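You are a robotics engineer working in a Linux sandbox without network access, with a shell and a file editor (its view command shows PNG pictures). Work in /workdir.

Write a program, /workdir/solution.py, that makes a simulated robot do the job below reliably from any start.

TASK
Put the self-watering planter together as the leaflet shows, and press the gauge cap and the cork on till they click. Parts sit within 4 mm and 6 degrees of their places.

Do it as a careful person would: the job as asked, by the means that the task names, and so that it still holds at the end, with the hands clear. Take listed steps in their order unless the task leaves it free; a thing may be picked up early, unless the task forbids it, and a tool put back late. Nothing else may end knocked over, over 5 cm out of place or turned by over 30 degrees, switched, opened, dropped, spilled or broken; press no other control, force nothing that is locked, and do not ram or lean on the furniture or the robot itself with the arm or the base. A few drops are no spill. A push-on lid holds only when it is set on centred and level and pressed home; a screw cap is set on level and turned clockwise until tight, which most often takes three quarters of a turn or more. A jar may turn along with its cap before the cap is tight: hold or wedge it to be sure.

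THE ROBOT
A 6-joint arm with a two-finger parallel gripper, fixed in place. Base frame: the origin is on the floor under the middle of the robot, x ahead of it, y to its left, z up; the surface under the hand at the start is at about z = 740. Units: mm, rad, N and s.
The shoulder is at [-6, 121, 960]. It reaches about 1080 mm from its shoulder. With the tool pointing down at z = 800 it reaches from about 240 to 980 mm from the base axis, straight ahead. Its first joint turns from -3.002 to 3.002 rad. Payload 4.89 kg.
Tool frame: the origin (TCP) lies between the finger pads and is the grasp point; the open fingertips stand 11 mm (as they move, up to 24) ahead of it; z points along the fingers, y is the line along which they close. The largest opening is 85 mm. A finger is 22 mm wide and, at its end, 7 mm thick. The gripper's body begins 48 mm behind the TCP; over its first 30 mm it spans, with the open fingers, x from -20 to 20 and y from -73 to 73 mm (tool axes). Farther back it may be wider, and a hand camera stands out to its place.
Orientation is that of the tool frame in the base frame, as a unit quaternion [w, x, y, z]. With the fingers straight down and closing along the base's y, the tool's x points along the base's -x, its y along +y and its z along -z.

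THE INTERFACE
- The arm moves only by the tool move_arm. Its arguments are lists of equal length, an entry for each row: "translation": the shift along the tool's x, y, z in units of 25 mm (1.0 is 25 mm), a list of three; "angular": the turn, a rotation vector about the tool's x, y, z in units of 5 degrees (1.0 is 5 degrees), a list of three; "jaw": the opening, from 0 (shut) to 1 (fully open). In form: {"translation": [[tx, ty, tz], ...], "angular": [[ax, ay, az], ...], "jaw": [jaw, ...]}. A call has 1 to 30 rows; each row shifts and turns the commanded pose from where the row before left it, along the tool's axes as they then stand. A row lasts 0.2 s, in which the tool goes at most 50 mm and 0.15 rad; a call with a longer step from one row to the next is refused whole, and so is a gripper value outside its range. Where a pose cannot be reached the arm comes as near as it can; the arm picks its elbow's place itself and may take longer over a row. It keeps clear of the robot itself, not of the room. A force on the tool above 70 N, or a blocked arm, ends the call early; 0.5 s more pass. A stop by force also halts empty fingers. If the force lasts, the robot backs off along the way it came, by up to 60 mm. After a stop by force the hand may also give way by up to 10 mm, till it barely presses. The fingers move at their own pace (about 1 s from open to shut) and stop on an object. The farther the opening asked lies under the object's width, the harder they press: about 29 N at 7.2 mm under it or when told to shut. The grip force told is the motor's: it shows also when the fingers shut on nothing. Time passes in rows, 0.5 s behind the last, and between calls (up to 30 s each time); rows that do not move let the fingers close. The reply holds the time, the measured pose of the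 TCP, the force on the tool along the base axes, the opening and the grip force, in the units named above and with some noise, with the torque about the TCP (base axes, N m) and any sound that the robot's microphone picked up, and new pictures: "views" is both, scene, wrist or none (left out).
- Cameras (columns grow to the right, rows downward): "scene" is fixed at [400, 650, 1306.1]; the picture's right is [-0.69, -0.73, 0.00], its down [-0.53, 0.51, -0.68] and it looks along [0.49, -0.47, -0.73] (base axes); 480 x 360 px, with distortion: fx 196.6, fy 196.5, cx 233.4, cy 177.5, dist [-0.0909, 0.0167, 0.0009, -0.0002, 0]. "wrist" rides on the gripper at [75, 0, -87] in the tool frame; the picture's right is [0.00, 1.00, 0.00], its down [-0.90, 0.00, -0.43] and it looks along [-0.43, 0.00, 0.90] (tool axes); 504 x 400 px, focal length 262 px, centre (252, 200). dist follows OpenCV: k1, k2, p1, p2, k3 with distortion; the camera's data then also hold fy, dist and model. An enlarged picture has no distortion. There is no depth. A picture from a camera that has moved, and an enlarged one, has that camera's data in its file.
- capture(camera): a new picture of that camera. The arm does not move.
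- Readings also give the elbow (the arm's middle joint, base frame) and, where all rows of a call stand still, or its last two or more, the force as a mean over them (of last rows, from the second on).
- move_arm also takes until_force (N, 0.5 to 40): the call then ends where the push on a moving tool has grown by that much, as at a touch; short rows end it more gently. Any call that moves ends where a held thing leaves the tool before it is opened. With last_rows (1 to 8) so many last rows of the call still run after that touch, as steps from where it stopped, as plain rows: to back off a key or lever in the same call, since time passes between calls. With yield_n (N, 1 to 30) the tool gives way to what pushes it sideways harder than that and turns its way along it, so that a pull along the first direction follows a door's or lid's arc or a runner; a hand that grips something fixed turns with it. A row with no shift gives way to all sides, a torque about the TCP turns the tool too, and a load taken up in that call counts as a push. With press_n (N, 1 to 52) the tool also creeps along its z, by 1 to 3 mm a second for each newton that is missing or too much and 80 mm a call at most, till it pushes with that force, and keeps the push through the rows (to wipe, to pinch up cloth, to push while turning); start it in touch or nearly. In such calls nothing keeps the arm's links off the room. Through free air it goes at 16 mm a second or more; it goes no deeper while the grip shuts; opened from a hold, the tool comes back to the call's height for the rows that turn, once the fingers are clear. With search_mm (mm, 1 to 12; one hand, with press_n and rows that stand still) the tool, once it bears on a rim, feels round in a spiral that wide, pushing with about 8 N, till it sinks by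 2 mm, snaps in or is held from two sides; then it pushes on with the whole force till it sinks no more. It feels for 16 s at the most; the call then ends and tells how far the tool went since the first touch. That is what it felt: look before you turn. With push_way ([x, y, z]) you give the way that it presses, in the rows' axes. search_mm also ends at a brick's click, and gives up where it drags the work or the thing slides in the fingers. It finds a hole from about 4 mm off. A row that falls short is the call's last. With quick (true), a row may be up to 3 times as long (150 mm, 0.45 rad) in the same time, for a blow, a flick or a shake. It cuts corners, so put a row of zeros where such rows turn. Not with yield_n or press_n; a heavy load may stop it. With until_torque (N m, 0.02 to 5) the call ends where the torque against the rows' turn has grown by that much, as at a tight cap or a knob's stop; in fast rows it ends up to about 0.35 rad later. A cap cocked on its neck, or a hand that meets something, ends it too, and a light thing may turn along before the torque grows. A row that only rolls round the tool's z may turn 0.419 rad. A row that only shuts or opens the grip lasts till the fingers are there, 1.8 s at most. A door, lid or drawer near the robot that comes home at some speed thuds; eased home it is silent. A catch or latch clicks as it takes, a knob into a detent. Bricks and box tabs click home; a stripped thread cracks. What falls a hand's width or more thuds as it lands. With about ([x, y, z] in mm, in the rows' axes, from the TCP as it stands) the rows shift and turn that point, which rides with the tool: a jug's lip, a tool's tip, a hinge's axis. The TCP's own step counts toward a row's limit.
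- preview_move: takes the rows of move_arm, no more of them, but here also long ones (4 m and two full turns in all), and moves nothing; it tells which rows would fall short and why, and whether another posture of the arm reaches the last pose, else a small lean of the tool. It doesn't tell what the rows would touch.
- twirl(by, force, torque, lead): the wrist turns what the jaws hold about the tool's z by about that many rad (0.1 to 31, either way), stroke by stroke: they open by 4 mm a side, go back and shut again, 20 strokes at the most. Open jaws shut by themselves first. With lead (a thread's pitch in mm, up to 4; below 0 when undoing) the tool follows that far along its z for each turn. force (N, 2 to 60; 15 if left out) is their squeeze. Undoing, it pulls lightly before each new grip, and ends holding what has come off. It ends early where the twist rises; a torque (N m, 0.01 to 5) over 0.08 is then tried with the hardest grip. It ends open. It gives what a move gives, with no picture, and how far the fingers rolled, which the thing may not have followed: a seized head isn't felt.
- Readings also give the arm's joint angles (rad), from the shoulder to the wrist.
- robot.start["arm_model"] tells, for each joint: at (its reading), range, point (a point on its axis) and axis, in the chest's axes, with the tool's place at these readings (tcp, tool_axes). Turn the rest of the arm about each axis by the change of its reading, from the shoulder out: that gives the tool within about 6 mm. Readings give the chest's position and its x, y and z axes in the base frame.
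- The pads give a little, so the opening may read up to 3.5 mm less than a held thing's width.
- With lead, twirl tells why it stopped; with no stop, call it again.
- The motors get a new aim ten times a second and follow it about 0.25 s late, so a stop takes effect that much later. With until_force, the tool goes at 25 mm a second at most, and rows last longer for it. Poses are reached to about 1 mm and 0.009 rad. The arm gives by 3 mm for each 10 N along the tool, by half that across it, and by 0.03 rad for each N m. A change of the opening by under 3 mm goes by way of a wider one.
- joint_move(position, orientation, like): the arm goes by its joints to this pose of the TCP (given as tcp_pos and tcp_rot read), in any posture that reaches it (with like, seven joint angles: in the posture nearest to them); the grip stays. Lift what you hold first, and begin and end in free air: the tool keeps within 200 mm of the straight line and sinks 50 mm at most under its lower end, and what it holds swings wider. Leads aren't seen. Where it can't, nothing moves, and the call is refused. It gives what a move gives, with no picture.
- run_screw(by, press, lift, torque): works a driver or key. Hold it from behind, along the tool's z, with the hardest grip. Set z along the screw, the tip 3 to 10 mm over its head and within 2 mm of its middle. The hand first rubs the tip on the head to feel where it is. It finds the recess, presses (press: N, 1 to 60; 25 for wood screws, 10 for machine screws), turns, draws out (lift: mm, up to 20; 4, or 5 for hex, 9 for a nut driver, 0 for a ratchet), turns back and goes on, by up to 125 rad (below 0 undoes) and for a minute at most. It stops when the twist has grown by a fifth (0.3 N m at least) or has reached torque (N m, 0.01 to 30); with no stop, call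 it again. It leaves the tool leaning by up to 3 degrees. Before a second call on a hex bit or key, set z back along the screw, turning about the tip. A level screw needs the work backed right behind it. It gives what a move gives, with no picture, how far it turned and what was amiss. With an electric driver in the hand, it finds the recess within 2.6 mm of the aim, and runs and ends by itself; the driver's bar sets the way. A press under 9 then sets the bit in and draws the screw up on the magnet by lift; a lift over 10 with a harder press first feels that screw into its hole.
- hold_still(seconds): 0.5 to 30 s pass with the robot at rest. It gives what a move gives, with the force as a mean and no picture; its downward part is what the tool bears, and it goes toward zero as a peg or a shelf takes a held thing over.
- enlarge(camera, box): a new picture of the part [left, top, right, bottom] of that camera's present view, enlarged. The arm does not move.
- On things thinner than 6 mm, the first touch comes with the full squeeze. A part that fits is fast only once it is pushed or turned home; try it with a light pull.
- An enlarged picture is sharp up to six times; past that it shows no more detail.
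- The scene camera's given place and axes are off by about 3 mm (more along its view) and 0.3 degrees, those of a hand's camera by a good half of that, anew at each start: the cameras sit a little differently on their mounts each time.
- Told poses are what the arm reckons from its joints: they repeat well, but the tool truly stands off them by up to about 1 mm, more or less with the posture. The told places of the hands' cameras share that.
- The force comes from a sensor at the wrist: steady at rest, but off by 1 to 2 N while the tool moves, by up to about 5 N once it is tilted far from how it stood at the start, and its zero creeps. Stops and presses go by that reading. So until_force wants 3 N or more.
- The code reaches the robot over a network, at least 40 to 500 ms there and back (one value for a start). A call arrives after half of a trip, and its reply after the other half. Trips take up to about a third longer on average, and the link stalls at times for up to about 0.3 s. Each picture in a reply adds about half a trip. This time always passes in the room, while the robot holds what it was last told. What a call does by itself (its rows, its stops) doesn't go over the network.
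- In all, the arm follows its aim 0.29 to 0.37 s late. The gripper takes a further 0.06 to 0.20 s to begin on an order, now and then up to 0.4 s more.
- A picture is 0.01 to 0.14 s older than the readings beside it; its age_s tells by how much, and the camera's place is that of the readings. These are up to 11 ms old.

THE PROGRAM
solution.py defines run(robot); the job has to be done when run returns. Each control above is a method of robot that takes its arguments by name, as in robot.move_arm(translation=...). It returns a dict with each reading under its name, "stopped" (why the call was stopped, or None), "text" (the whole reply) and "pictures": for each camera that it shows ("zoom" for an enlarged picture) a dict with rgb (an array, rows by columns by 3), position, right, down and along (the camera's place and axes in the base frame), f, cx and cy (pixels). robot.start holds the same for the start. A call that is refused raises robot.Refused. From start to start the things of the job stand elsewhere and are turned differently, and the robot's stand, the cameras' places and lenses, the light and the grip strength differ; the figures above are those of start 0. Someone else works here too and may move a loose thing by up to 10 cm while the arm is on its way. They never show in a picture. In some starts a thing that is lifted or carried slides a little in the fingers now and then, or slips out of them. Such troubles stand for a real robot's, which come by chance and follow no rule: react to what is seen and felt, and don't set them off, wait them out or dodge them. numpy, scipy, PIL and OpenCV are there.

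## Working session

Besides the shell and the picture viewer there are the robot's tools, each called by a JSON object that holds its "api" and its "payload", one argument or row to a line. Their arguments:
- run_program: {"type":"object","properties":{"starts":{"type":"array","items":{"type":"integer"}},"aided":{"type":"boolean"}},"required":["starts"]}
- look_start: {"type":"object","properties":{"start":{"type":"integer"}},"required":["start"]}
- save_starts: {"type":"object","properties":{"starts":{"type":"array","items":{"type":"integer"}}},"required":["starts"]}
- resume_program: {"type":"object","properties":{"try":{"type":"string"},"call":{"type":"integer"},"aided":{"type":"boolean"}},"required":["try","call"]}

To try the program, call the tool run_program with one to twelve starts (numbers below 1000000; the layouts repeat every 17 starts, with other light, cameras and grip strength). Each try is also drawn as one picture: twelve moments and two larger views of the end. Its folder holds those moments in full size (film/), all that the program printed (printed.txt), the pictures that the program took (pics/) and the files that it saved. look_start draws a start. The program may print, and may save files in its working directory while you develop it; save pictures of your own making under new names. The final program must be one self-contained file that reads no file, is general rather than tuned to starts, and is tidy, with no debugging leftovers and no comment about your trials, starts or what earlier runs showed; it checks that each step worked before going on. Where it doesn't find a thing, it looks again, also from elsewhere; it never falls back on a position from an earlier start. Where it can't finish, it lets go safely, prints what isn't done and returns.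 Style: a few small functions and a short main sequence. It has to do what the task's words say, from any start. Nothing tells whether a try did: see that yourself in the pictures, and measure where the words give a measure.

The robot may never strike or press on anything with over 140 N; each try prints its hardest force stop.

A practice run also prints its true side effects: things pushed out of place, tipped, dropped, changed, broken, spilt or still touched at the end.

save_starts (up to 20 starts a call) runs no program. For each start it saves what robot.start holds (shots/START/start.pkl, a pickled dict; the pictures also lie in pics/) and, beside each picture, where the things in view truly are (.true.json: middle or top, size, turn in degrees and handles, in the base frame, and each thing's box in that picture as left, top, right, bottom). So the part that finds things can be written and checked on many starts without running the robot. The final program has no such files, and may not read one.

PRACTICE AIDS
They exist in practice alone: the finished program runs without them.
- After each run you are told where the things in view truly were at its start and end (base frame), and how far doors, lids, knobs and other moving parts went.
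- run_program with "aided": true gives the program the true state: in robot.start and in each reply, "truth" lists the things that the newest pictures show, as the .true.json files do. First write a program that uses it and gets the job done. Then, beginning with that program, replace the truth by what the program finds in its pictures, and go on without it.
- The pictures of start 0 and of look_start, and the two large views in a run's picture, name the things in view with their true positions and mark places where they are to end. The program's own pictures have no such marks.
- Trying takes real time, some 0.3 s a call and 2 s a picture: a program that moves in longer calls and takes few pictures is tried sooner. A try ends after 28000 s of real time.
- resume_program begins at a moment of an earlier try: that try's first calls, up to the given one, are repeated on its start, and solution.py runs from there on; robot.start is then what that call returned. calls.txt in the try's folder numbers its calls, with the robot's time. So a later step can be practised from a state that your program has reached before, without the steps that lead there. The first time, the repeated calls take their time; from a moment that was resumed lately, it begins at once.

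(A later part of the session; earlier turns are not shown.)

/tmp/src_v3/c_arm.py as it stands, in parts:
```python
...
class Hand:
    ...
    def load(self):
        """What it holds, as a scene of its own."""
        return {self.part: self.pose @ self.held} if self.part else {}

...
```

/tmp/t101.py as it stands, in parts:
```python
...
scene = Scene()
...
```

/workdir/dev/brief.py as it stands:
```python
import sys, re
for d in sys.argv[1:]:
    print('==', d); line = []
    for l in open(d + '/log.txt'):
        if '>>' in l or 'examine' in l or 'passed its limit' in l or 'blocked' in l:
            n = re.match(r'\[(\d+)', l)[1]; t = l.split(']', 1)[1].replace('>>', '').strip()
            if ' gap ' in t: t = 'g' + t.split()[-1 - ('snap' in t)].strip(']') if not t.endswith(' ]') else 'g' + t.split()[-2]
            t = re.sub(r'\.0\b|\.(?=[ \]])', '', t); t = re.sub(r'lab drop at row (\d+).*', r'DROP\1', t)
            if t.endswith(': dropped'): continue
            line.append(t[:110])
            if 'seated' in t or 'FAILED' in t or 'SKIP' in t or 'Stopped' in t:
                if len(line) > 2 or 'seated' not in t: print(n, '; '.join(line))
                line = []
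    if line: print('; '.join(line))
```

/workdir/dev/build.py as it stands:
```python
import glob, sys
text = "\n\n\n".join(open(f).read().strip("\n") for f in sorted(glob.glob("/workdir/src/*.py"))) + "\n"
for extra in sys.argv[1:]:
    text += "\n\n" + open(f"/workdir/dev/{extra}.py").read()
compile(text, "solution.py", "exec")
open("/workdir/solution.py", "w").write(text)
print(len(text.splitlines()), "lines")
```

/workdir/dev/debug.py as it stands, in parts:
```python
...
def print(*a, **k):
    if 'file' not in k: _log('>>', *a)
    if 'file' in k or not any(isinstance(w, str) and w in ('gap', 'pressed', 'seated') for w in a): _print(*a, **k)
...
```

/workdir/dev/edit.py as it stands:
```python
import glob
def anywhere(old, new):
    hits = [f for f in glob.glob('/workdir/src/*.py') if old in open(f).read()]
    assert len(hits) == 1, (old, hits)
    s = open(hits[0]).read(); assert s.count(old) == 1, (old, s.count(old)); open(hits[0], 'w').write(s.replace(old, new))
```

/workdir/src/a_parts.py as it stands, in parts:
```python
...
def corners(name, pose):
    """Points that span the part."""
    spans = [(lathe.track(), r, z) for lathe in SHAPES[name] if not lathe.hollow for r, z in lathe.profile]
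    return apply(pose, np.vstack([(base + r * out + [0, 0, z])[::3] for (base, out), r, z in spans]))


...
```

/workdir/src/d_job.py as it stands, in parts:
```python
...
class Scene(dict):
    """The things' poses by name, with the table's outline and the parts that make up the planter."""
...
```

{"api": "run_program", "payload": {
  "starts": [60,61,62,63,64,65,66,67],
  "aided": true
}}

```text
start 60: the program ran to its end; ended at 1411 s after 460 calls; force stops 0; side effects: none; picture: runs/036_start60/film.png
truly, at the start (base frame, mm): clay wick middle [719.0, 647.0, 758.0], turned -87.0 degrees; bamboo cover middle [510.0, 271.0, 758.0], turned 146.0 degrees; green potted succulent middle [895.0, -89.0, 795.0], turned 35.0 degrees; orange potted succulent middle [538.0, -13.0, 782.0], turned 38.0 degrees; blue potted succulent middle [765.0, -133.0, 789.0], turned 52.0 degrees; gauge tube middle [869.0, 106.0, 788.0], turned -38.0 degrees; red float middle [777.0, -25.0, 803.0], turned -99.0 degrees; gauge cap middle [587.0, 435.0, 765.0], turned 62.0 degrees; filler cork middle [814.0, 448.0, 755.0], turned 104.0 degrees
truly, at the end (base frame, mm): bamboo cover middle [772.0, 251.0, 827.0], turned -90.0 degrees; green potted succulent middle [773.0, 358.0, 840.0], turned 80.0 degrees; orange potted succulent middle [773.0, 291.0, 827.0], turned 83.0 degrees; blue potted succulent middle [772.0, 223.0, 834.0], turned 23.0 degrees; gauge tube middle [772.0, 123.0, 805.0], turned 24.0 degrees; red float middle [771.0, 122.0, 818.0], turned -41.0 degrees; gauge cap middle [772.0, 123.0, 871.0], turned -68.0 degrees; filler cork middle [771.0, 168.0, 846.0], turned -92.0 degrees; ceramic trough middle [771.0, 250.0, 777.0],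 turned -90.0 degrees; gauge holder middle [784.0, 4.0, 758.0], turned -98.0 degrees; planter leaflet middle [960.0, 379.0, 873.0], turned -88.0 degrees

start 61: the program ran to its end; ended at 577 s after 141 calls; force stops 0; side effects: none; picture: runs/036_start61/film.png
truly, at the start (base frame, mm): clay wick middle [737.0, 499.0, 758.0], turned 30.0 degrees; bamboo cover middle [500.0, 170.0, 758.0], turned -28.0 degrees; green potted succulent middle [879.0, 152.0, 795.0], turned 82.0 degrees; orange potted succulent middle [661.0, -114.0, 782.0], turned 126.0 degrees; blue potted succulent middle [874.0, -188.0, 789.0], turned -118.0 degrees; gauge tube middle [606.0, 20.0, 788.0], turned -168.0 degrees; red float middle [839.0, -63.0, 803.0], turned -94.0 degrees; gauge cap middle [566.0, 471.0, 765.0], turned -91.0 degrees; filler cork middle [863.0, 397.0, 755.0], turned -78.0 degrees
truly, at the end (base frame, mm): clay wick middle [769.0, 239.0, 765.0], turned -90.0 degrees; bamboo cover middle [754.0, 192.0, 833.0], turned -75.0 degrees; green potted succulent middle [879.0, 152.0, 795.0], turned 82.0 degrees; orange potted succulent middle [661.0, -114.0, 782.0], turned 126.0 degrees; blue potted succulent middle [874.0, -188.0, 789.0], turned -118.0 degrees; gauge tube middle [606.0, 20.0, 788.0], turned -168.0 degrees; red float middle [839.0, -63.0, 803.0], turned -94.0 degrees; gauge cap middle [566.0, 471.0, 765.0], turned -91.0 degrees; filler cork middle [863.0, 397.0, 755.0], turned -78.0 degrees; ceramic trough middle [770.0, 200.0, 777.0], turned -90.0 degrees; planter leaflet middle [1044.0, 218.0, 873.0], turned -87.0 degrees

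start 62: the program ran to its end; ended at 2258 s after 714 calls; force stops 0; side effects: planter pot orange was dropped, not set down; planter pot green was dropped, not set down; planter cover was dropped, not set down; planter wick was dropped, not set down; picture: runs/036_start62/film.png
truly, at the start (base frame, mm): clay wick middle [622.0, 606.0, 758.0], turned 9.0 degrees; bamboo cover middle [474.0, 392.0, 758.0], turned 179.0 degrees; green potted succulent middle [472.0, 167.0, 795.0], turned -7.0 degrees; orange potted succulent middle [558.0, 205.0, 782.0], turned 27.0 degrees; blue potted succulent middle [533.0, -4.0, 789.0], turned -151.0 degrees; gauge tube middle [738.0, -126.0, 788.0], turned -40.0 degrees; red float middle [806.0, -9.0, 803.0], turned -88.0 degrees; gauge cap middle [818.0, 338.0, 765.0], turned -127.0 degrees; filler cork middle [826.0, 521.0, 755.0], turned -157.0 degrees
truly, at the end (base frame, mm): clay wick middle [654.0, 437.0, 755.0], turned 89.0 degrees; bamboo cover middle [720.0, 301.0, 827.0], turned -90.0 degrees; green potted succulent middle [720.0, 410.0, 840.0], turned -4.0 degrees; orange potted succulent middle [720.0, 341.0, 827.0], turned -49.0 degrees; blue potted succulent middle [720.0, 273.0, 834.0], turned -106.0 degrees; gauge tube middle [721.0, 173.0, 805.0], turned -90.0 degrees; red float middle [721.0, 174.0, 818.0], turned 46.0 degrees; gauge cap middle [721.0, 173.0, 871.0], turned -110.0 degrees; filler cork middle [720.0, 218.0, 846.0], turned 42.0 degrees; ceramic trough middle [720.0, 300.0, 777.0], turned -90.0 degrees; gauge holder middle [802.0, 20.0, 758.0], turned -87.0 degrees; planter leaflet middle [968.0, 417.0, 873.0], turned -90.0 degrees

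start 63: the program ran to its end; ended at 990 s after 380 calls; force stops 0; side effects: none; picture: runs/036_start63/film.png
truly, at the start (base frame, mm): clay wick middle [634.0, 560.0, 758.0], turned -88.0 degrees; bamboo cover middle [494.0, 276.0, 758.0], turned -85.0 degrees; green potted succulent middle [625.0, 54.0, 795.0], turned 85.0 degrees; orange potted succulent middle [871.0, 175.0, 782.0], turned -78.0 degrees; blue potted succulent middle [766.0, 62.0, 789.0], turned -121.0 degrees; gauge tube middle [739.0, -84.0, 788.0], turned 35.0 degrees; red float middle [908.0, 17.0, 803.0], turned -84.0 degrees; gauge cap middle [858.0, 519.0, 765.0], turned -33.0 degrees; filler cork middle [546.0, 611.0, 755.0], turned 55.0 degrees
truly, at the end (base frame, mm): bamboo cover middle [769.0, 300.0, 827.0], turned -90.0 degrees; green potted succulent middle [770.0, 407.0, 840.0], turned -170.0 degrees; orange potted succulent middle [770.0, 340.0, 827.0], turned 34.0 degrees; blue potted succulent middle [770.0, 271.0, 834.0], turned -76.0 degrees; gauge tube middle [770.0, 172.0, 805.0], turned 79.0 degrees; red float middle [770.0, 171.0, 818.0], turned -38.0 degrees; gauge cap middle [770.0, 172.0, 871.0], turned -116.0 degrees; filler cork middle [770.0, 217.0, 846.0], turned 99.0 degrees; ceramic trough middle [770.0, 300.0, 777.0], turned -90.0 degrees; gauge holder middle [905.0, 49.0, 758.0], turned -84.0 degrees; planter leaflet middle [1033.0, 415.0, 873.0], turned -88.0 degrees

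start 64: the program ran to its end; ended at 1798 s after 572 calls; force stops 0; side effects: none; picture: runs/036_start64/film.png
truly, at the start (base frame, mm): clay wick middle [614.0, 526.0, 758.0], turned 91.0 degrees; bamboo cover middle [477.0, 186.0, 758.0], turned -119.0 degrees; green potted succulent middle [667.0, -13.0, 795.0], turned -77.0 degrees; orange potted succulent middle [915.0, 63.0, 782.0], turned -152.0 degrees; blue potted succulent middle [570.0, -166.0, 789.0], turned 81.0 degrees; gauge tube middle [821.0, 317.0, 788.0], turned 53.0 degrees; red float middle [795.0, -22.0, 803.0], turned -93.0 degrees; gauge cap middle [789.0, 462.0, 765.0], turned 65.0 degrees; filler cork middle [810.0, 542.0, 755.0], turned -112.0 degrees
truly, at the end (base frame, mm): bamboo cover middle [720.0, 251.0, 827.0], turned -90.0 degrees; green potted succulent middle [720.0, 358.0, 840.0], turned -32.0 degrees; orange potted succulent middle [720.0, 290.0, 827.0], turned -108.0 degrees; blue potted succulent middle [720.0, 222.0, 834.0], turned 147.0 degrees; gauge tube middle [720.0, 122.0, 805.0], turned 69.0 degrees; red float middle [720.0, 123.0, 818.0], turned -111.0 degrees; gauge cap middle [720.0, 122.0, 871.0], turned 125.0 degrees; filler cork middle [720.0, 168.0, 846.0], turned -165.0 degrees; ceramic trough middle [720.0, 250.0, 777.0], turned -90.0 degrees; gauge holder middle [797.0, 10.0, 758.0], turned -93.0 degrees; planter leaflet middle [977.0, 364.0, 873.0], turned -92.0 degrees

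start 65: the program ran to its end; ended at 320 s after 90 calls; force stops 0; side effects: none; picture: runs/036_start65/film.png
truly, at the start (base frame, mm): clay wick middle [611.0, 627.0, 758.0], turned 6.0 degrees; bamboo cover middle [630.0, 195.0, 758.0], turned -73.0 degrees; green potted succulent middle [782.0, -40.0, 795.0], turned 122.0 degrees; orange potted succulent middle [547.0, -48.0, 782.0], turned 28.0 degrees; blue potted succulent middle [723.0, -136.0, 789.0], turned -24.0 degrees; gauge tube middle [916.0, 1.0, 788.0], turned 166.0 degrees; red float middle [1005.0, 4.0, 803.0], turned -85.0 degrees; gauge cap middle [695.0, 524.0, 765.0], turned 74.0 degrees; filler cork middle [689.0, 458.0, 755.0], turned 104.0 degrees
truly, at the end (base frame, mm): clay wick middle [820.0, 241.0, 765.0], turned 90.0 degrees; bamboo cover middle [903.0, 206.0, 783.0], turned -90.0 degrees; green potted succulent middle [782.0, -40.0, 795.0], turned 122.0 degrees; orange potted succulent middle [547.0, -48.0, 782.0], turned 28.0 degrees; blue potted succulent middle [723.0, -136.0, 789.0], turned -24.0 degrees; gauge tube middle [916.0, 1.0, 788.0], turned 166.0 degrees; red float middle [1005.0, 4.0, 803.0], turned -85.0 degrees; gauge cap middle [695.0, 524.0, 765.0], turned 74.0 degrees; filler cork middle [689.0, 458.0, 755.0], turned 104.0 degrees; ceramic trough middle [820.0, 200.0, 777.0], turned -90.0 degrees; planter leaflet middle [1070.0, 361.0, 873.0], turned -97.0 degrees; gauge holder middle [1003.0, 36.0, 758.0], turned -85.0 degrees

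start 66: the program ran to its end; ended at 2252 s after 598 calls; force stops 0; side effects: none; picture: runs/036_start66/film.png
truly, at the start (base frame, mm): clay wick middle [404.0, 328.0, 758.0], turned -139.0 degrees; bamboo cover middle [567.0, 174.0, 758.0], turned -90.0 degrees; green potted succulent middle [706.0, -149.0, 795.0], turned -71.0 degrees; orange potted succulent middle [822.0, 133.0, 782.0], turned 82.0 degrees; blue potted succulent middle [707.0, -43.0, 789.0], turned -101.0 degrees; gauge tube middle [629.0, -37.0, 788.0], turned 22.0 degrees; red float middle [867.0, -77.0, 803.0], turned -96.0 degrees; gauge cap middle [668.0, 641.0, 765.0], turned 75.0 degrees; filler cork middle [614.0, 553.0, 755.0], turned 24.0 degrees; gauge holder middle [871.0, -45.0, 758.0], turned -96.0 degrees
truly, at the end (base frame, mm): bamboo cover middle [720.0, 200.0, 827.0], turned -90.0 degrees; green potted succulent middle [720.0, 308.0, 840.0], turned -169.0 degrees; orange potted succulent middle [720.0, 239.0, 827.0], turned 152.0 degrees; blue potted succulent middle [720.0, 171.0, 834.0], turned -56.0 degrees; gauge tube middle [719.0, 72.0, 805.0], turned 72.0 degrees; red float middle [719.0, 71.0, 818.0], turned -51.0 degrees; gauge cap middle [719.0, 72.0, 871.0], turned -52.0 degrees; filler cork middle [720.0, 117.0, 846.0], turned 47.0 degrees; ceramic trough middle [720.0, 200.0, 777.0], turned -90.0 degrees; gauge holder middle [871.0, -45.0, 758.0], turned -96.0 degrees; planter leaflet middle [987.0, 262.0, 873.0], turned -86.0 degrees

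start 67: the program ran to its end; ended at 279 s after 86 calls; force stops 0; side effects: none; picture: runs/036_start67/film.png
truly, at the start (base frame, mm): clay wick middle [707.0, 653.0, 758.0], turned -23.0 degrees; bamboo cover middle [503.0, 148.0, 758.0], turned -98.0 degrees; green potted succulent middle [873.0, -20.0, 795.0], turned 81.0 degrees; orange potted succulent middle [798.0, -141.0, 782.0], turned 3.0 degrees; blue potted succulent middle [630.0, -19.0, 789.0], turned -88.0 degrees; gauge tube middle [765.0, 263.0, 788.0], turned 99.0 degrees; red float middle [767.0, 11.0, 803.0], turned -90.0 degrees; gauge cap middle [759.0, 325.0, 765.0], turned -145.0 degrees; filler cork middle [732.0, 536.0, 755.0], turned 63.0 degrees
truly, at the end (base frame, mm): clay wick middle [671.0, 241.0, 765.0], turned 90.0 degrees; bamboo cover middle [529.0, 187.0, 753.0], turned -98.0 degrees; green potted succulent middle [873.0, -20.0, 795.0], turned 81.0 degrees; orange potted succulent middle [798.0, -141.0, 782.0], turned 3.0 degrees; blue potted succulent middle [630.0, -19.0, 789.0], turned -88.0 degrees; gauge tube middle [765.0, 263.0, 788.0], turned 99.0 degrees; red float middle [767.0, 11.0, 803.0], turned -90.0 degrees; gauge cap middle [759.0, 325.0, 765.0], turned -145.0 degrees; filler cork middle [732.0, 536.0, 755.0], turned 63.0 degrees; ceramic trough middle [670.0, 200.0, 777.0], turned -90.0 degrees; gauge holder middle [767.0, 43.0, 758.0], turned -90.0 degrees
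```

```bash
cd /workdir; python3 dev/brief.py runs/036_start6*; cat /tmp/ex1.txt
```

```text
== runs/036_start60
143 DROP11; examine wick [680 296 764] 0 0.88 9.0s; located wick [680 296 764] lean 0 truth [681, 298, 758] 0; wick drawn [681, 298, 758] [690, 342, 758] 0; wick: there was no room to take it; examine wick [690 343 764] 0 0.74 9.1s; located wick [690 343 764] lean 0 truth [690, 342, 758] 0; wick drawn [690, 342, 758] [672, 379, 758] 0; wick: there was no room to take it; examine wick [672 377 764] 0 0.80 10.2s; located wick [672 380 764] lean 0 truth [672, 379, 758] 0; g1.7; g2.1; g2.1; wick seated
191 DROP7; examine cover [582 262 789] 15 0.75 27.0s; located cover [582 262 789] lean 15 truth [592, 263, 797] 15; g0.3; cover seated
285 DROP7; examine blue [802  64 823] 50 0.67 16.6s; located blue [802  64 823] lean 50 truth [800, 59, 818] 50; g-0.2; blue seated
364 DROP8; examine tube [842 452 824] 75 0.69 8.7s; located tube [842 452 824] lean 75 truth [771, 123, 805] 0; tube: it is no longer where it was; examine tube [843 470 854] 36 0.03 6.5s; way -9 view_from; way -9 view_from; way -9 view_from; examine tube [249  -5 893] 76 0.26 13.8s; way -9 view_from; examine tube [356 869 765] 93 0.18 13.7s; located tube NOT truth [771, 123, 805] 0; tube seated
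439 DROP6; examine cap [679 245 755] 90 0.66 11.1s; located cap [679 245 755] lean 90 truth [679, 252, 756] 90; g1.9; cap seated snap
== runs/036_start61
67 DROP12; examine wick [677 240 764] 1 0.89 9.8s; located wick [677 237 764] lean 0 truth [677, 239, 758] 0; g-1.1; wick seated
140 DROP9; examine cover [1151  546  794] 54 0.48 18.0s; located cover [1151  546  794] lean 54 truth [754, 192, 833] 0; cover: there was no room to take it; examine cover [1110  568  786] 37 0.72 16.3s; located cover [1110  568  786] lean 37 truth [754, 192, 833] 0; cover: there was no room to take it; examine cover [1115  527  782] 37 0.55 15.0s; located cover [1115  527  782] lean 37 truth [754, 192, 833] 0; cover: there was no room to take it; examine cover [1165  523  786] 130 0.43 16.0s; located cover [1165  523  786] lean 130 truth [754, 192, 833] 0; cover FAILED the cover could not be put in
140 green SKIPPED
140 orange SKIPPED
140 blue SKIPPED
140 tube SKIPPED
140 float SKIPPED
140 cap SKIPPED
140 cork SKIPPED
== runs/036_start62
244 DROP9; examine wick [644 418 778] 17 0.82 9.2s; located wick [644 418 778] lean 17 truth [643, 419, 773] 18; wick drawn [643, 419, 773] [648, 425, 771] 19; wick: there was no room to take it; examine wick [650 426 776] 17 0.79 11.7s; located wick [650 426 776] lean 17 truth [648, 425, 771] 19; wick drawn [648, 425, 771] [649, 426, 771] 19; wick: there was no room to take it; examine wick [651 427 775] 18 0.79 11.8s; located wick [651 427 775] lean 18 truth [649, 426, 771] 19; wick drawn [649, 426, 771] [649, 427, 771] 19; wick: there was no room to take it; examine wick [651 425 776] 18 0.76 9.8s; located wick [651 425 776] lean 18 truth [649, 427, 771] 19; wick drawn [649, 427, 771] [652, 431, 770] 19; wick: there was no room to take it; examine wick [653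 429 775] 18 0.80 10.8s; located wick [653 429 775] lean 18 truth [652, 431, 770] 19; wick drawn [652, 431, 770] [652, 431, 770] 20; wick: there was no room to take it; examine wick [654 432 774] 18 0.77 11.5s; located wick [654 432 774] lean 18 truth [652, 431, 770] 20; wick drawn [652, 431, 770] [652, 431, 770] 20; wick: there was no room to take it; examine wick [653 430 774] 19 0.79 12.1s; located wick [653 430 774] lean 19 truth [652, 431, 770] 20; wick drawn [652, 431, 770] [652, 432, 769] 20; wick: there was no room to take it; examine wick [655 433 774] 19 0.79 11.7s; located wick [655 433 774] lean 19 truth [652, 432, 769] 20; wick drawn [652, 432, 769] [652, 432, 769] 20; wick: there was no room to take it; examine wick [650 430 762] 161 0.81 11.4s; located wick [650 430 762] lean 161 truth [652, 432, 769] 20; wick drawn [652, 432, 769] [652, 433, 769] 20; wick: there was no room to take it; wick FAILED the wick could not be put in
289 DROP5; examine cover [507 356 768] 6 0.75 31.1s; located cover [507 356 768] lean 6 truth [516, 361, 775] 6; g0.2; cover seated
346 DROP4; examine green [564 294 768] 79 0.68 13.9s; located green [564 294 768] lean 79 truth [563, 289, 770] 79; g-0.7; green seated
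401 DROP6; examine orange [608 291 768] 79 0.61 14.6s; located orange [608 291 768] lean 79 truth [620, 290, 767] 79; g-0.5; orange seated
509 DROP7; examine tube [ 740 -199  837] 74 0.26 9.7s; located tube [ 734 -105  752] lean 87 truth [731, -93, 753] 87; tube: it slipped out of the fingers; examine tube [671  26 797] 0 0.71 15.1s; located tube [671  26 797] lean 0 truth [670, 26, 788] 0; g0.9; tube seated
566 DROP9; examine float [970 903 829] 12 0.37 4.5s; examine float [721 172 823] 0 0.68 10.3s; located float [721 172 823] lean 0 truth [720, 172, 818] 0; g-0.7; float seated
650 DROP7; examine cap [784 198 754] 89 0.57 12.3s; located cap [784 198 754] lean 89 truth [785, 191, 755] 89; cap: it is no longer where it was; examine cap [618  12 754] 89 0.48 10.5s; located cap [618  12 754] lean 90 truth [625, 12, 756] 90; g1.5; cap seated snap
713 DROP9; examine cork [855  43 753] 94 0.58 8.7s; located cork [855  43 754] lean 93 truth [857, 43, 756] 93; g5.9; cork seated snap
== runs/036_start63
95 DROP9; examine wick [677 336 763] 1 0.83 10.0s; located wick [678 339 764] lean 0 truth [677, 339, 758] 0; wick: the fingers missed it; examine wick [677 336 763] 0 0.81 9.8s; located wick [678 340 764] lean 0 truth [677, 339, 758] 0; g-1.8; wick seated
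166 DROP7; examine green [640 280 767] 79 0.62 13.1s; located green [640 280 768] lean 79 truth [644, 281, 770] 79; g-0.3; green seated
235 DROP7; examine orange [870 238 767] 84 0.66 12.0s; located orange [870 238 767] lean 84 truth [858, 239, 768] 84; g3.1; orange seated
359 DROP9; examine cap [916 344 758] 123 0.50 11.7s; located cap [916 344 758] lean 123 truth [921, 344, 764] 122; g1.4; cap seated snap
== runs/036_start64
251 DROP10; examine wick [629 282 764] 0 0.84 8.7s; located wick [629 282 764] lean 0 truth [630, 283, 758] 0; wick drawn [630, 283, 758] [639, 244, 758] 0; wick: there was no room to take it; examine wick [638 246 764] 1 0.80 10.1s; located wick [638 242 764] lean 0 truth [639, 244, 758] 0; wick drawn [639, 244, 758] [632, 288, 758] 0; wick: there was no room to take it; examine wick [631 286 764] 0 0.83 10.6s; located wick [631 286 764] lean 0 truth [632, 288, 758] 0; wick drawn [632, 288, 758] [642, 279, 758] 0; wick: there was no room to take it; examine wick [642 281 764] 1 0.76 8.9s; located wick [642 281 764] lean 0 truth [642, 279, 758] 0; wick drawn [642, 279, 758] [635, 237, 758] 0; wick: there was no room to take it; examine wick [635 239 764] 1 0.83 9.8s; located wick [635 239 764] lean 0 truth [635, 237, 758] 0; wick drawn [635, 237, 758] [630, 199, 758] 0; wick: there was no room to take it; examine wick [630 198 764] 1 0.86 9.2s; located wick [630 198 764] lean 0 truth [630, 199, 758] 0; wick drawn [630, 199, 758] [626, 159, 758] 0; wick: there was no room to take it; examine wick [626 158 764] 1 0.88 9.8s; located wick [626 158 764] lean 0 truth [626, 159, 758] 0; wick: the fingers missed it; examine wick [626 158 764] 1 0.87 10.1s; located wick [626 158 764] lean 0 truth [626, 159, 758] 0; wick: the fingers missed it; examine wick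 [626 161 764] 1 0.88 9.9s; located wick [626 158 764] lean 0 truth [626, 159, 758] 0; g1.3; wick seated
349 DROP8; examine blue [664  71 796] 2 0.68 14.5s; located blue [664  71 797] lean 0 truth [663, 70, 789] 0; g0.2; blue seated
402 DROP8; examine tube [924  31 753] 86 0.67 15.1s; located tube [924  31 753] lean 86 truth [935, 27, 753] 87; g0.; tube seated
457 DROP8; examine float [568  36 746] 92 0.68 10.4s; located float [568  36 746] lean 91 truth [569, 43, 747] 90; g-0.; float seated
571 DROP8; examine cork [852 286 751] 179 0.68 8.5s; located cork [852 286 751] lean 179 truth [852, 286, 754] 180; cork: the fingers missed it; examine cork [852 286 752] 179 0.68 9.0s; located cork [851 286 753] lean 180 truth [852, 286, 754] 180; g5.4; cork seated snap
== runs/036_start65
65 DROP13; examine wick [721 272 764] 1 0.77 10.2s; located wick [721 272 764] lean 0 truth [720, 270, 758] 0; g0.3; wick seated
89 DROP8; examine cover [882 194 797] 104 0.43 32.3s; located cover [882 194 797] lean 104 truth [903, 206, 783] 51; cover FAILED the cover could not be put in
89 green SKIPPED
89 orange SKIPPED
89 blue SKIPPED
89 tube SKIPPED
89 float SKIPPED
89 cap SKIPPED
89 cork SKIPPED
== runs/036_start66
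106 DROP10; examine wick [636 243 764] 2 0.84 9.2s; located wick [636 243 764] lean 2 truth [636, 242, 758] 0; wick drawn [636, 242, 758] [646, 287, 758] 0; wick: there was no room to take it; examine wick [645 286 764] 1 0.79 9.5s; located wick [645 289 764] lean 0 truth [646, 287, 758] 0; wick drawn [646, 287, 758] [640, 332, 758] 0; wick: there was no room to take it; examine wick [639 330 764] 0 0.84 12.0s; located wick [639 333 764] lean 0 truth [640, 332, 758] 0; g1.3; wick seated
291 DROP7; examine cover [1083  627  779] 35 0.60 15.9s; located cover [1083  627  779] lean 35 truth [735, 194, 833] 0; cover: there was no room to take it; examine cover [1082  641  780] 35 0.70 17.2s; located cover [1082  641  780] lean 35 truth [735, 194, 833] 0; cover: there was no room to take it; examine cover [1056  615  791] 39 0.65 16.7s; located cover [1056  615  791] lean 39 truth [735, 194, 833] 0; cover: there was no room to take it; examine cover [1085  636  778] 35 0.68 16.8s; located cover [1085  636  778] lean 35 truth [735, 194, 833] 0; cover: there was no room to take it; examine cover [1068  618  781] 39 0.68 17.4s; located cover [1068  618  781] lean 39 truth [735, 194, 833] 0; cover: there was no room to take it; examine cover [1066  611  782] 39 0.70 16.9s; located cover [1066  611  782] lean 39 truth [735, 194, 833] 0; cover: there was no room to take it; examine cover [1085  642  778] 35 0.68 17.8s; located cover [1085  642  778] lean 35 truth [735, 194, 833] 0; cover: there was no room to take it; examine cover [1082  633  780] 35 0.60 18.0s; located cover [1082  633  780] lean 35 truth [735, 194, 833] 0; cover: there was no room to take it; examine cover [1096 -209  782] 131 0.38 26.2s; examine cover [735 183 826] 1 0.59 33.8s; located cover [735 183 826] lean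 1 truth [735, 194, 833] 0; g0.3; cover seated
343 DROP8; examine green [539 240 767] 79 0.65 12.4s; located green [539 240 768] lean 79 truth [536, 238, 770] 79; g-0.4; green seated
437 DROP8; examine tube [656 297 801] 99 0.27 17.7s; examine tube [861 -70 756] 87 0.31 12.6s; examine tube [658 300 808] 113 0.27 18.4s; located tube NOT truth [720, 71, 805] 0; tube seated
528 DROP6; examine cap [692 499 754] 90 0.42 10.9s; located cap [692 499 754] lean 90 truth [687, 495, 756] 90; g1.6; cap seated snap
597 DROP8; examine cork [638 406 751] 180 0.73 7.2s; located cork [638 406 751] lean 180 truth [639, 406, 754] 180; g5.2; cork seated snap
== runs/036_start67
63 DROP10; examine wick [646 445 765] 0 0.91 7.1s; located wick [643 444 764] lean 0 truth [644, 445, 758] 0; g0.1; wick seated
85 DROP6; examine cover [528 176 759] 175 0.73 32.2s; located cover [528 176 759] lean 175 truth [529, 187, 753] 175; cover FAILED the cover could not be put in
85 green SKIPPED
85 orange SKIPPED
85 blue SKIPPED
85 tube SKIPPED
85 float SKIPPED
85 cap SKIPPED
85 cork SKIPPED
53 cap t0 OK  a=0.71 err [1. 0. 0.] dt 0 | flat a=0.71 err 1 dt 0 13s
54 cap t90 OK  a=0.47 err [-0. -1. -1.] dt 0 | flat a=0.47 err 1 dt 0 13s
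55 cap t0 OK  a=0.58 err [0. 0. 0.] dt 0 | flat a=0.58 err 1 dt 0 11s
57 cap t97 OK  a=0.47 err [-1. -0.  0.] dt -0 | flat a=0.35 err 6 dt -4 13s
58 cap t0 OK  a=0.56 err [-1.  0. -0.] dt 1 | flat a=0.55 err 1 dt 0 13s
59 cap t48 OK  a=0.52 err [ 0. -1. -1.] dt -0 | flat a=0.29 err 9 dt 40 16s
60 cap t90 OK  a=0.46 err [ 0.  1. -1.] dt -0 | flat a=0.45 err 2 dt -1 27s
52 cork t93 OK  a=0.57 err [ 0.  0. -2.] dt 2 | flat a=0.57 err 2 dt 2 54s
53 cork t104 OK  a=0.59 err [ 1. -0. -1.] dt 2 | flat a=0.48 err 3 dt -9 48s
54 cork t43 OK  a=0.65 err [ 1.  0. -0.] dt 1 | flat a=0.51 err 5 dt -43 26s
55 cork t67 OK  a=0.67 err [-0.  0. -0.] dt 3 | flat a=0.67 err 1 dt 3 10s
56 cork t143 OK  a=0.73 err [-0.  1. -2.] dt 1 | flat a=0.51 err 5 dt -83 11s
57 cork t97 BAD a=0.32 err [-8. 23.  0.] dt -25 | flat a=0.28 err 58 dt -6 18s
58 cork t93 BAD a=0.45 err [  6. -12.  -3.] dt -4 | flat a=0.53 err 1 dt -1 33s
59 cork t93 OK  a=0.56 err [ 1. -0. -1.] dt 2 | flat a=0.53 err 1 dt 2 42s
60 cork t93 OK  a=0.53 err [ 0. -1. -2.] dt 2 | flat a=0.52 err 1 dt 3 53s
61 cork t93 OK  a=0.50 err [ 0. -0. -1.] dt 1 | flat a=0.49 err 1 dt -0 43s
```

```bash
cd /workdir && ls runs/036_start66/e*cover* runs/036_start61/e*cover* runs/036_start65/e*; python3 - <<'EOF'
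import cv2, glob, numpy as np
fs = [sorted(glob.glob('/workdir/runs/036_start66/e*cover*'))[0], sorted(glob.glob('/workdir/runs/036_start61/e*cover*'))[1], sorted(glob.glob('/workdir/runs/036_start65/e*cover*'))[0], sorted(glob.glob('/workdir/runs/036_start62/e*wick*'))[0]]
cv2.imwrite('/tmp/m.png', np.vstack([cv2.imread(f) for f in fs]))
EOF
grep -h "way " runs/036_start6*/log.txt | head -20
```

```text
runs/036_start61/e018_cover.jpg
runs/036_start61/e021_cover.jpg
runs/036_start61/e024_cover.jpg
runs/036_start61/e027_cover.jpg
runs/036_start65/e010_wick.jpg
runs/036_start65/e018_cover.jpg
runs/036_start66/e024_cover.jpg
runs/036_start66/e027_cover.jpg
runs/036_start66/e030_cover.jpg
runs/036_start66/e033_cover.jpg
runs/036_start66/e036_cover.jpg
runs/036_start66/e039_cover.jpg
runs/036_start66/e042_cover.jpg
runs/036_start66/e045_cover.jpg
runs/036_start66/e048_cover.jpg
runs/036_start66/e051_cover.jpg
[337 1026s] >> way -9 view_from
[339 1062s] >> way -9 view_from
[341 1067s] >> way -9 view_from
[344 1088s] >> way -9 view_from
```

View /tmp/m.png

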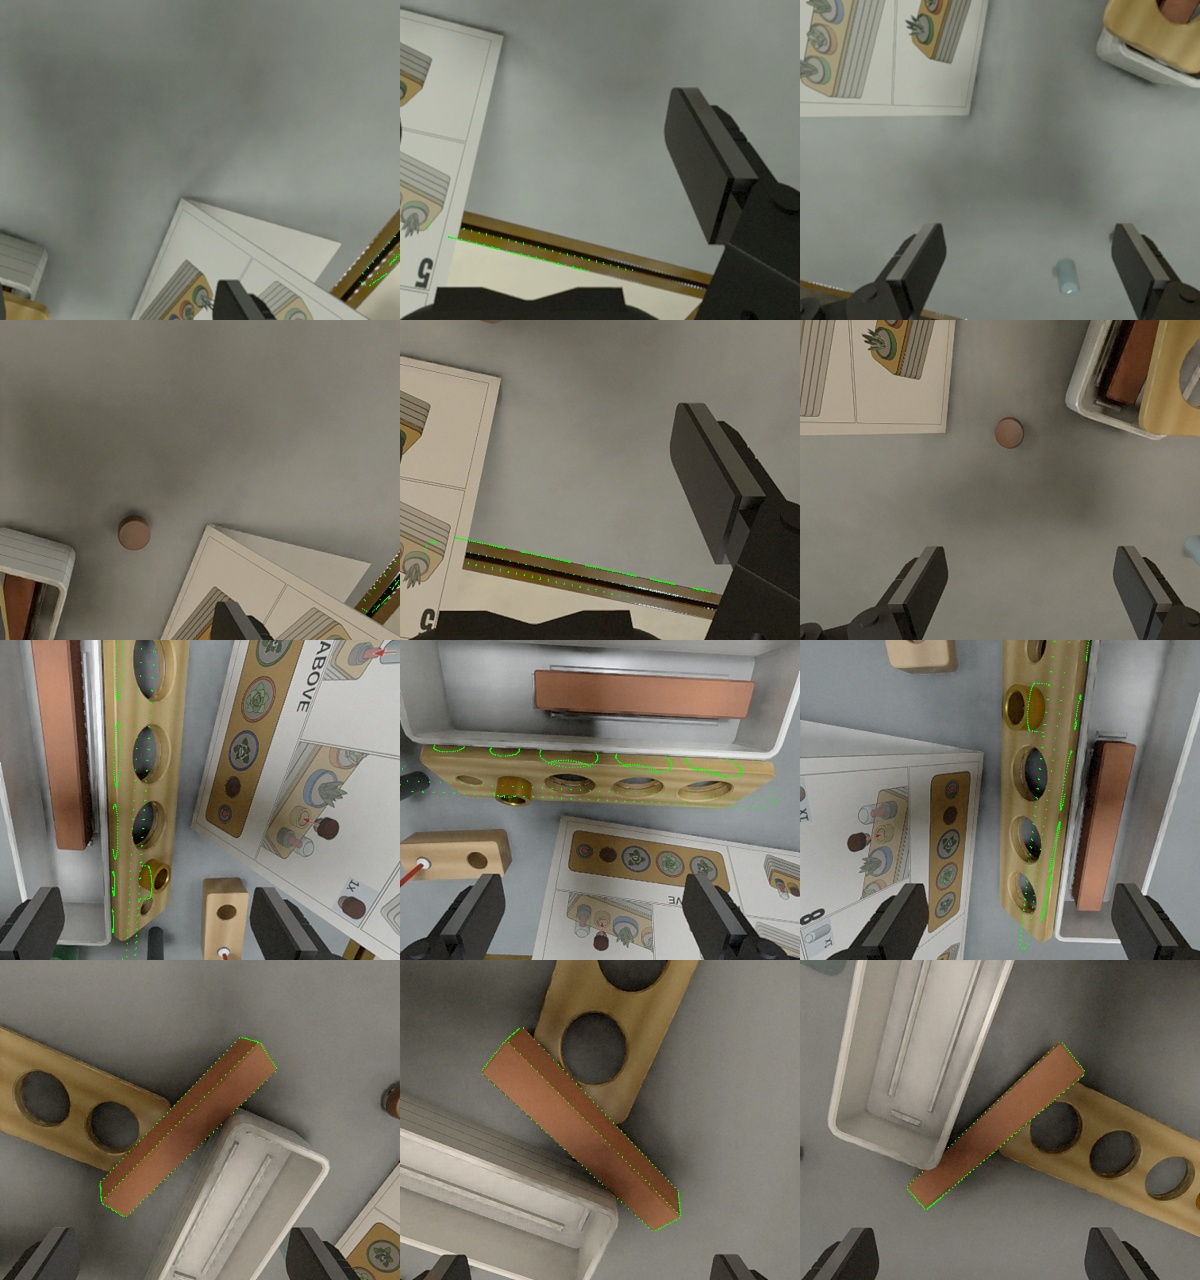

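```bash
cd /workdir && python3 - <<'EOF'
exec(open('/workdir/dev/edit.py').read())
anywhere('''    return pose if share > 0.4 else None

''', '''    return pose if share > 0.4 and scene.inside(corners(name, pose).mean(0)) > 15 else None

''')
anywhere('''    def anchor(self):''', '''    def inside(self, point):
        """How far a point lies inside the table's outline."""
        return cv2.pointPolygonTest(self.table, (point[0], point[1]), True)

    def anchor(self):''')
anywhere('''    rooms = [[cv2.pointPolygonTest(scene.table, (x, y), True) for x, y, _ in spots]]''', '''    rooms = [[scene.inside(spot) for spot in spots]]''')
anywhere('''{"float", "holder"})




''', '''{"float", "holder"})


''')
EOF
python3 dev/build.py; cat > /tmp/t61.py <<'EOF'
exec(open('/workdir/dev/replay.py').read())
for s, pts in ((66, [(1083, 627), (1056, 615), (1068, 618), (735, 183)]), (61, [(1151, 546), (1110, 568), (1115, 527)])):
    d = pickle.load(open(sorted(glob.glob(f'/workdir/runs/036_start{s}/r*_cover.pkl'))[0], 'rb'))
    sc = Scene({}, d['table']); print(d['table'].min(0), d['table'].max(0), [round(sc.inside(np.array(p, float))) for p in pts]); print(d['table'][d['table'][:, 0] > 1000])
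EOF
python3 /tmp/t61.py; grep -h "recog cover" runs/036_start6[16]/log.txt
```

```text
1313 lines
[ 300. -422.] [1148.  822.] [28, 58, 45, 413]
[[1148.  482.]
 [1086.  734.]
 [1040.  820.]
 [1090. -418.]
 [1092. -414.]
 [1148.   94.]]
[ 300. -426.] [1148.  818.] [-3, 38, 33]
[[1148.  748.]
 [1038.  818.]
 [1110. -424.]
 [1148. -328.]]
[10 20s]    recog cover 4 (array([512., 162., 753.]), 0, np.float32(0.83)) 4.9s
[40 112s]    recog cover 4 (array([511., 164., 753.]), 0, np.float32(0.81)) 3.8s
[86 260s]    recog cover 4 (array([1106.,  575.,  753.]), 0, np.float32(0.24)) 11.7s
[93 305s]    recog cover 3 (array([1182.,  563.,  753.]), 0, np.float32(0.34)) 5.8s
[104 350s]    recog cover 4 (array([1105.,  561.,  753.]), 0, np.float32(0.22)) 12.2s
[110 393s]    recog cover 3 (array([1182.,  595.,  753.]), 0, np.float32(0.37)) 5.8s
[119 435s]    recog cover 4 (array([1104.,  561.,  753.]), 0, np.float32(0.23)) 10.4s
[125 474s]    recog cover 3 (array([1182.,  575.,  753.]), 0, np.float32(0.34)) 5.0s
[134 513s]    recog cover 4 (array([1105.,  561.,  753.]), 0, np.float32(0.22)) 11.2s
[140 553s]    recog cover 3 (array([1182.,  571.,  753.]), 0, np.float32(0.3)) 5.4s
[9 19s]    recog cover 4 (array([568., 163., 753.]), 0, np.float32(0.77)) 5.0s
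[38 110s]    recog cover 4 (array([567., 162., 753.]), 0, np.float32(0.74)) 3.9s
[58 199s]    recog cover 4 (array([567., 163., 753.]), 0, np.float32(0.78)) 4.6s
[79 288s]    recog cover 4 (array([567., 162., 753.]), 0, np.float32(0.76)) 4.4s
[124 436s]    recog cover 4 (array([1076.,  628.,  753.]), 0, np.float32(0.29)) 7.2s
[130 472s]    recog cover 3 (array([1133.,  624.,  753.]), 0, np.float32(0.31)) 3.1s
[139 510s]    recog cover 4 (array([1080.,  628.,  753.]), 0, np.float32(0.28)) 7.7s
[145 548s]    recog cover 3 (array([1133.,  623.,  753.]), 0, np.float32(0.3)) 3.8s
[154 589s]    recog cover 4 (array([1078.,  627.,  753.]), 0, np.float32(0.27)) 6.6s
[160 625s]    recog cover 3 (array([1132.,  648.,  753.]), 0, np.float32(0.35)) 3.6s
[169 664s]    recog cover 4 (array([1076.,  628.,  753.]), 0, np.float32(0.27)) 8.1s
[175 704s]    recog cover 3 (array([1133.,  624.,  753.]), 0, np.float32(0.31)) 4.1s
[186 748s]    recog cover 4 (array([1077.,  627.,  753.]), 0, np.float32(0.27)) 8.1s
[195 792s]    recog cover 3 (array([1133.,  624.,  753.]), 0, np.float32(0.3)) 3.9s
[205 834s]    recog cover 4 (array([1076.,  627.,  753.]), 0, np.float32(0.27)) 8.2s
[212 876s]    recog cover 3 (array([1132.,  647.,  753.]), 0, np.float32(0.33)) 4.3s
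[221 916s]    recog cover 4 (array([1075.,  626.,  753.]), 0, np.float32(0.28)) 8.3s
[227 956s]    recog cover 3 (array([1132.,  647.,  753.]), 0, np.float32(0.34)) 4.0s
[236 997s]    recog cover 4 (array([1078.,  628.,  753.]), 0, np.float32(0.3)) 8.3s
[242 1036s]    recog cover 3 (array([1133.,  625.,  753.]), 0, np.float32(0.31)) 3.4s
[251 1077s]    recog cover 4 (array([1080., -138.,  753.]), 0, np.float32(0.23)) 8.5s
[257 1119s]    recog cover 3 (array([1085., -198.,  753.]), 0, np.float32(0.15)) 7.4s
[266 1169s]    recog cover 8 (array([734., 186., 838.]), 0, np.float32(0.36)) 21.9s
[273 1216s]    recog cover 3 (array([801., 266., 753.]), 0, np.float32(0.15)) 2.3s
[307 1319s]    recog cover 4 (array([720., 189., 822.]), 0, np.float32(0.72)) 3.9s
[395 1551s]    recog cover 4 (array([720., 189., 822.]), 0, np.float32(0.53)) 5.1s
[412 1640s]    recog cover 4 (array([719., 190., 822.]), 0, np.float32(0.53)) 4.7s
[427 1721s]    recog cover 4 (array([720., 189., 822.]), 0, np.float32(0.55)) 3.9s
[476 1888s]    recog cover 4 (array([720., 189., 822.]), 0, np.float32(0.55)) 4.7s
[545 2085s]    recog cover 4 (array([720., 189., 822.]), 0, np.float32(0.54)) 4.6s
```

```bash
cd /workdir && python3 - <<'EOF'
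exec(open('/workdir/dev/edit.py').read())
anywhere('''    return pose if share > 0.4 and scene.inside(corners(name, pose).mean(0)) > 15 else None
''', '''    return pose if share > 0.4 else None
''')
anywhere('''    def inside(self, point):
        """How far a point lies inside the table's outline."""
        return cv2.pointPolygonTest(self.table, (point[0], point[1]), True)

''', '')
anywhere('''    rooms = [[scene.inside(spot) for spot in spots]]''', '''    rooms = [[cv2.pointPolygonTest(scene.table, (x, y), True) for x, y, _ in spots]]''')
anywhere('''    x, y, _ = (low + high) / 2
''', '''    x, y, _ = (low + high) / 2
    if np.hypot(x, y) > REACH:
        return None
''')
anywhere('''returns its pose, or None if it isn't there."""''', '''returns its pose, or None if it isn't there within reach."""''')
anywhere('''OPEN = 85.0
''', '''OPEN = 85.0
REACH = 1100.0
''')
EOF
python3 dev/build.py; cat > dev/lint.py <<'EOF'
import ast, re, collections
src = open('/workdir/solution.py').read(); tree = ast.parse(src)
print('long', [i + 1 for i, l in enumerate(src.splitlines()) if len(l) > 120])
print('triple blank', [src[:m.start()].count('\n') for m in re.finditer(r'\n\n\n\n', src)])
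loads = collections.Counter(n.id for n in ast.walk(tree) if isinstance(n, ast.Name) and isinstance(n.ctx, ast.Load))
attrs = collections.Counter(n.attr for n in ast.walk(tree) if isinstance(n, ast.Attribute) and isinstance(n.ctx, ast.Load))
for n in ast.walk(tree):
    if isinstance(n, (ast.FunctionDef, ast.ClassDef)) and not loads[n.name] and not attrs[n.name] and not n.name.startswith('__'): print('unused def', n.name)
    if isinstance(n, ast.Attribute) and isinstance(n.ctx, ast.Store) and not attrs[n.attr]: print('unused attr', n.attr)
    if isinstance(n, (ast.Import, ast.ImportFrom)):
        for a in n.names:
            if not loads[(a.asname or a.name)]: print('unused import', a.name)
    if isinstance(n, ast.FunctionDef):
        used = {m.id for m in ast.walk(n) if isinstance(m, ast.Name) and isinstance(m.ctx, ast.Load)}
        for m in ast.walk(n):
            if isinstance(m, ast.Name) and isinstance(m.ctx, ast.Store) and m.id not in used and m.id != '_': print('unused local', n.name, m.id)
        for a in n.args.args:
            if a.arg not in used and a.arg != 'self': print('unused arg', n.name, a.arg)
for n in tree.body:
    if isinstance(n, ast.Assign):
        for t in n.targets:
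            if isinstance(t, ast.Name) and not loads[t.id]: print('unused const', t.id)
print('longest', sorted(((n.end_lineno - n.lineno + 1, n.name) for n in ast.walk(tree) if isinstance(n, ast.FunctionDef)), reverse=True)[:6])
print([w for w in ('open(', 'truth', 'pickle', 'imwrite', 'start 0', 'debug') if w in src])
EOF
python3 dev/lint.py; cp solution.py dev/v5.py
```

```text
1312 lines
long []
triple blank []
unused def run
longest [(24, 'take'), (23, 'install'), (21, 'put_in'), (21, '__init__'), (20, 'draw_out'), (19, 'follow')]
[]
```

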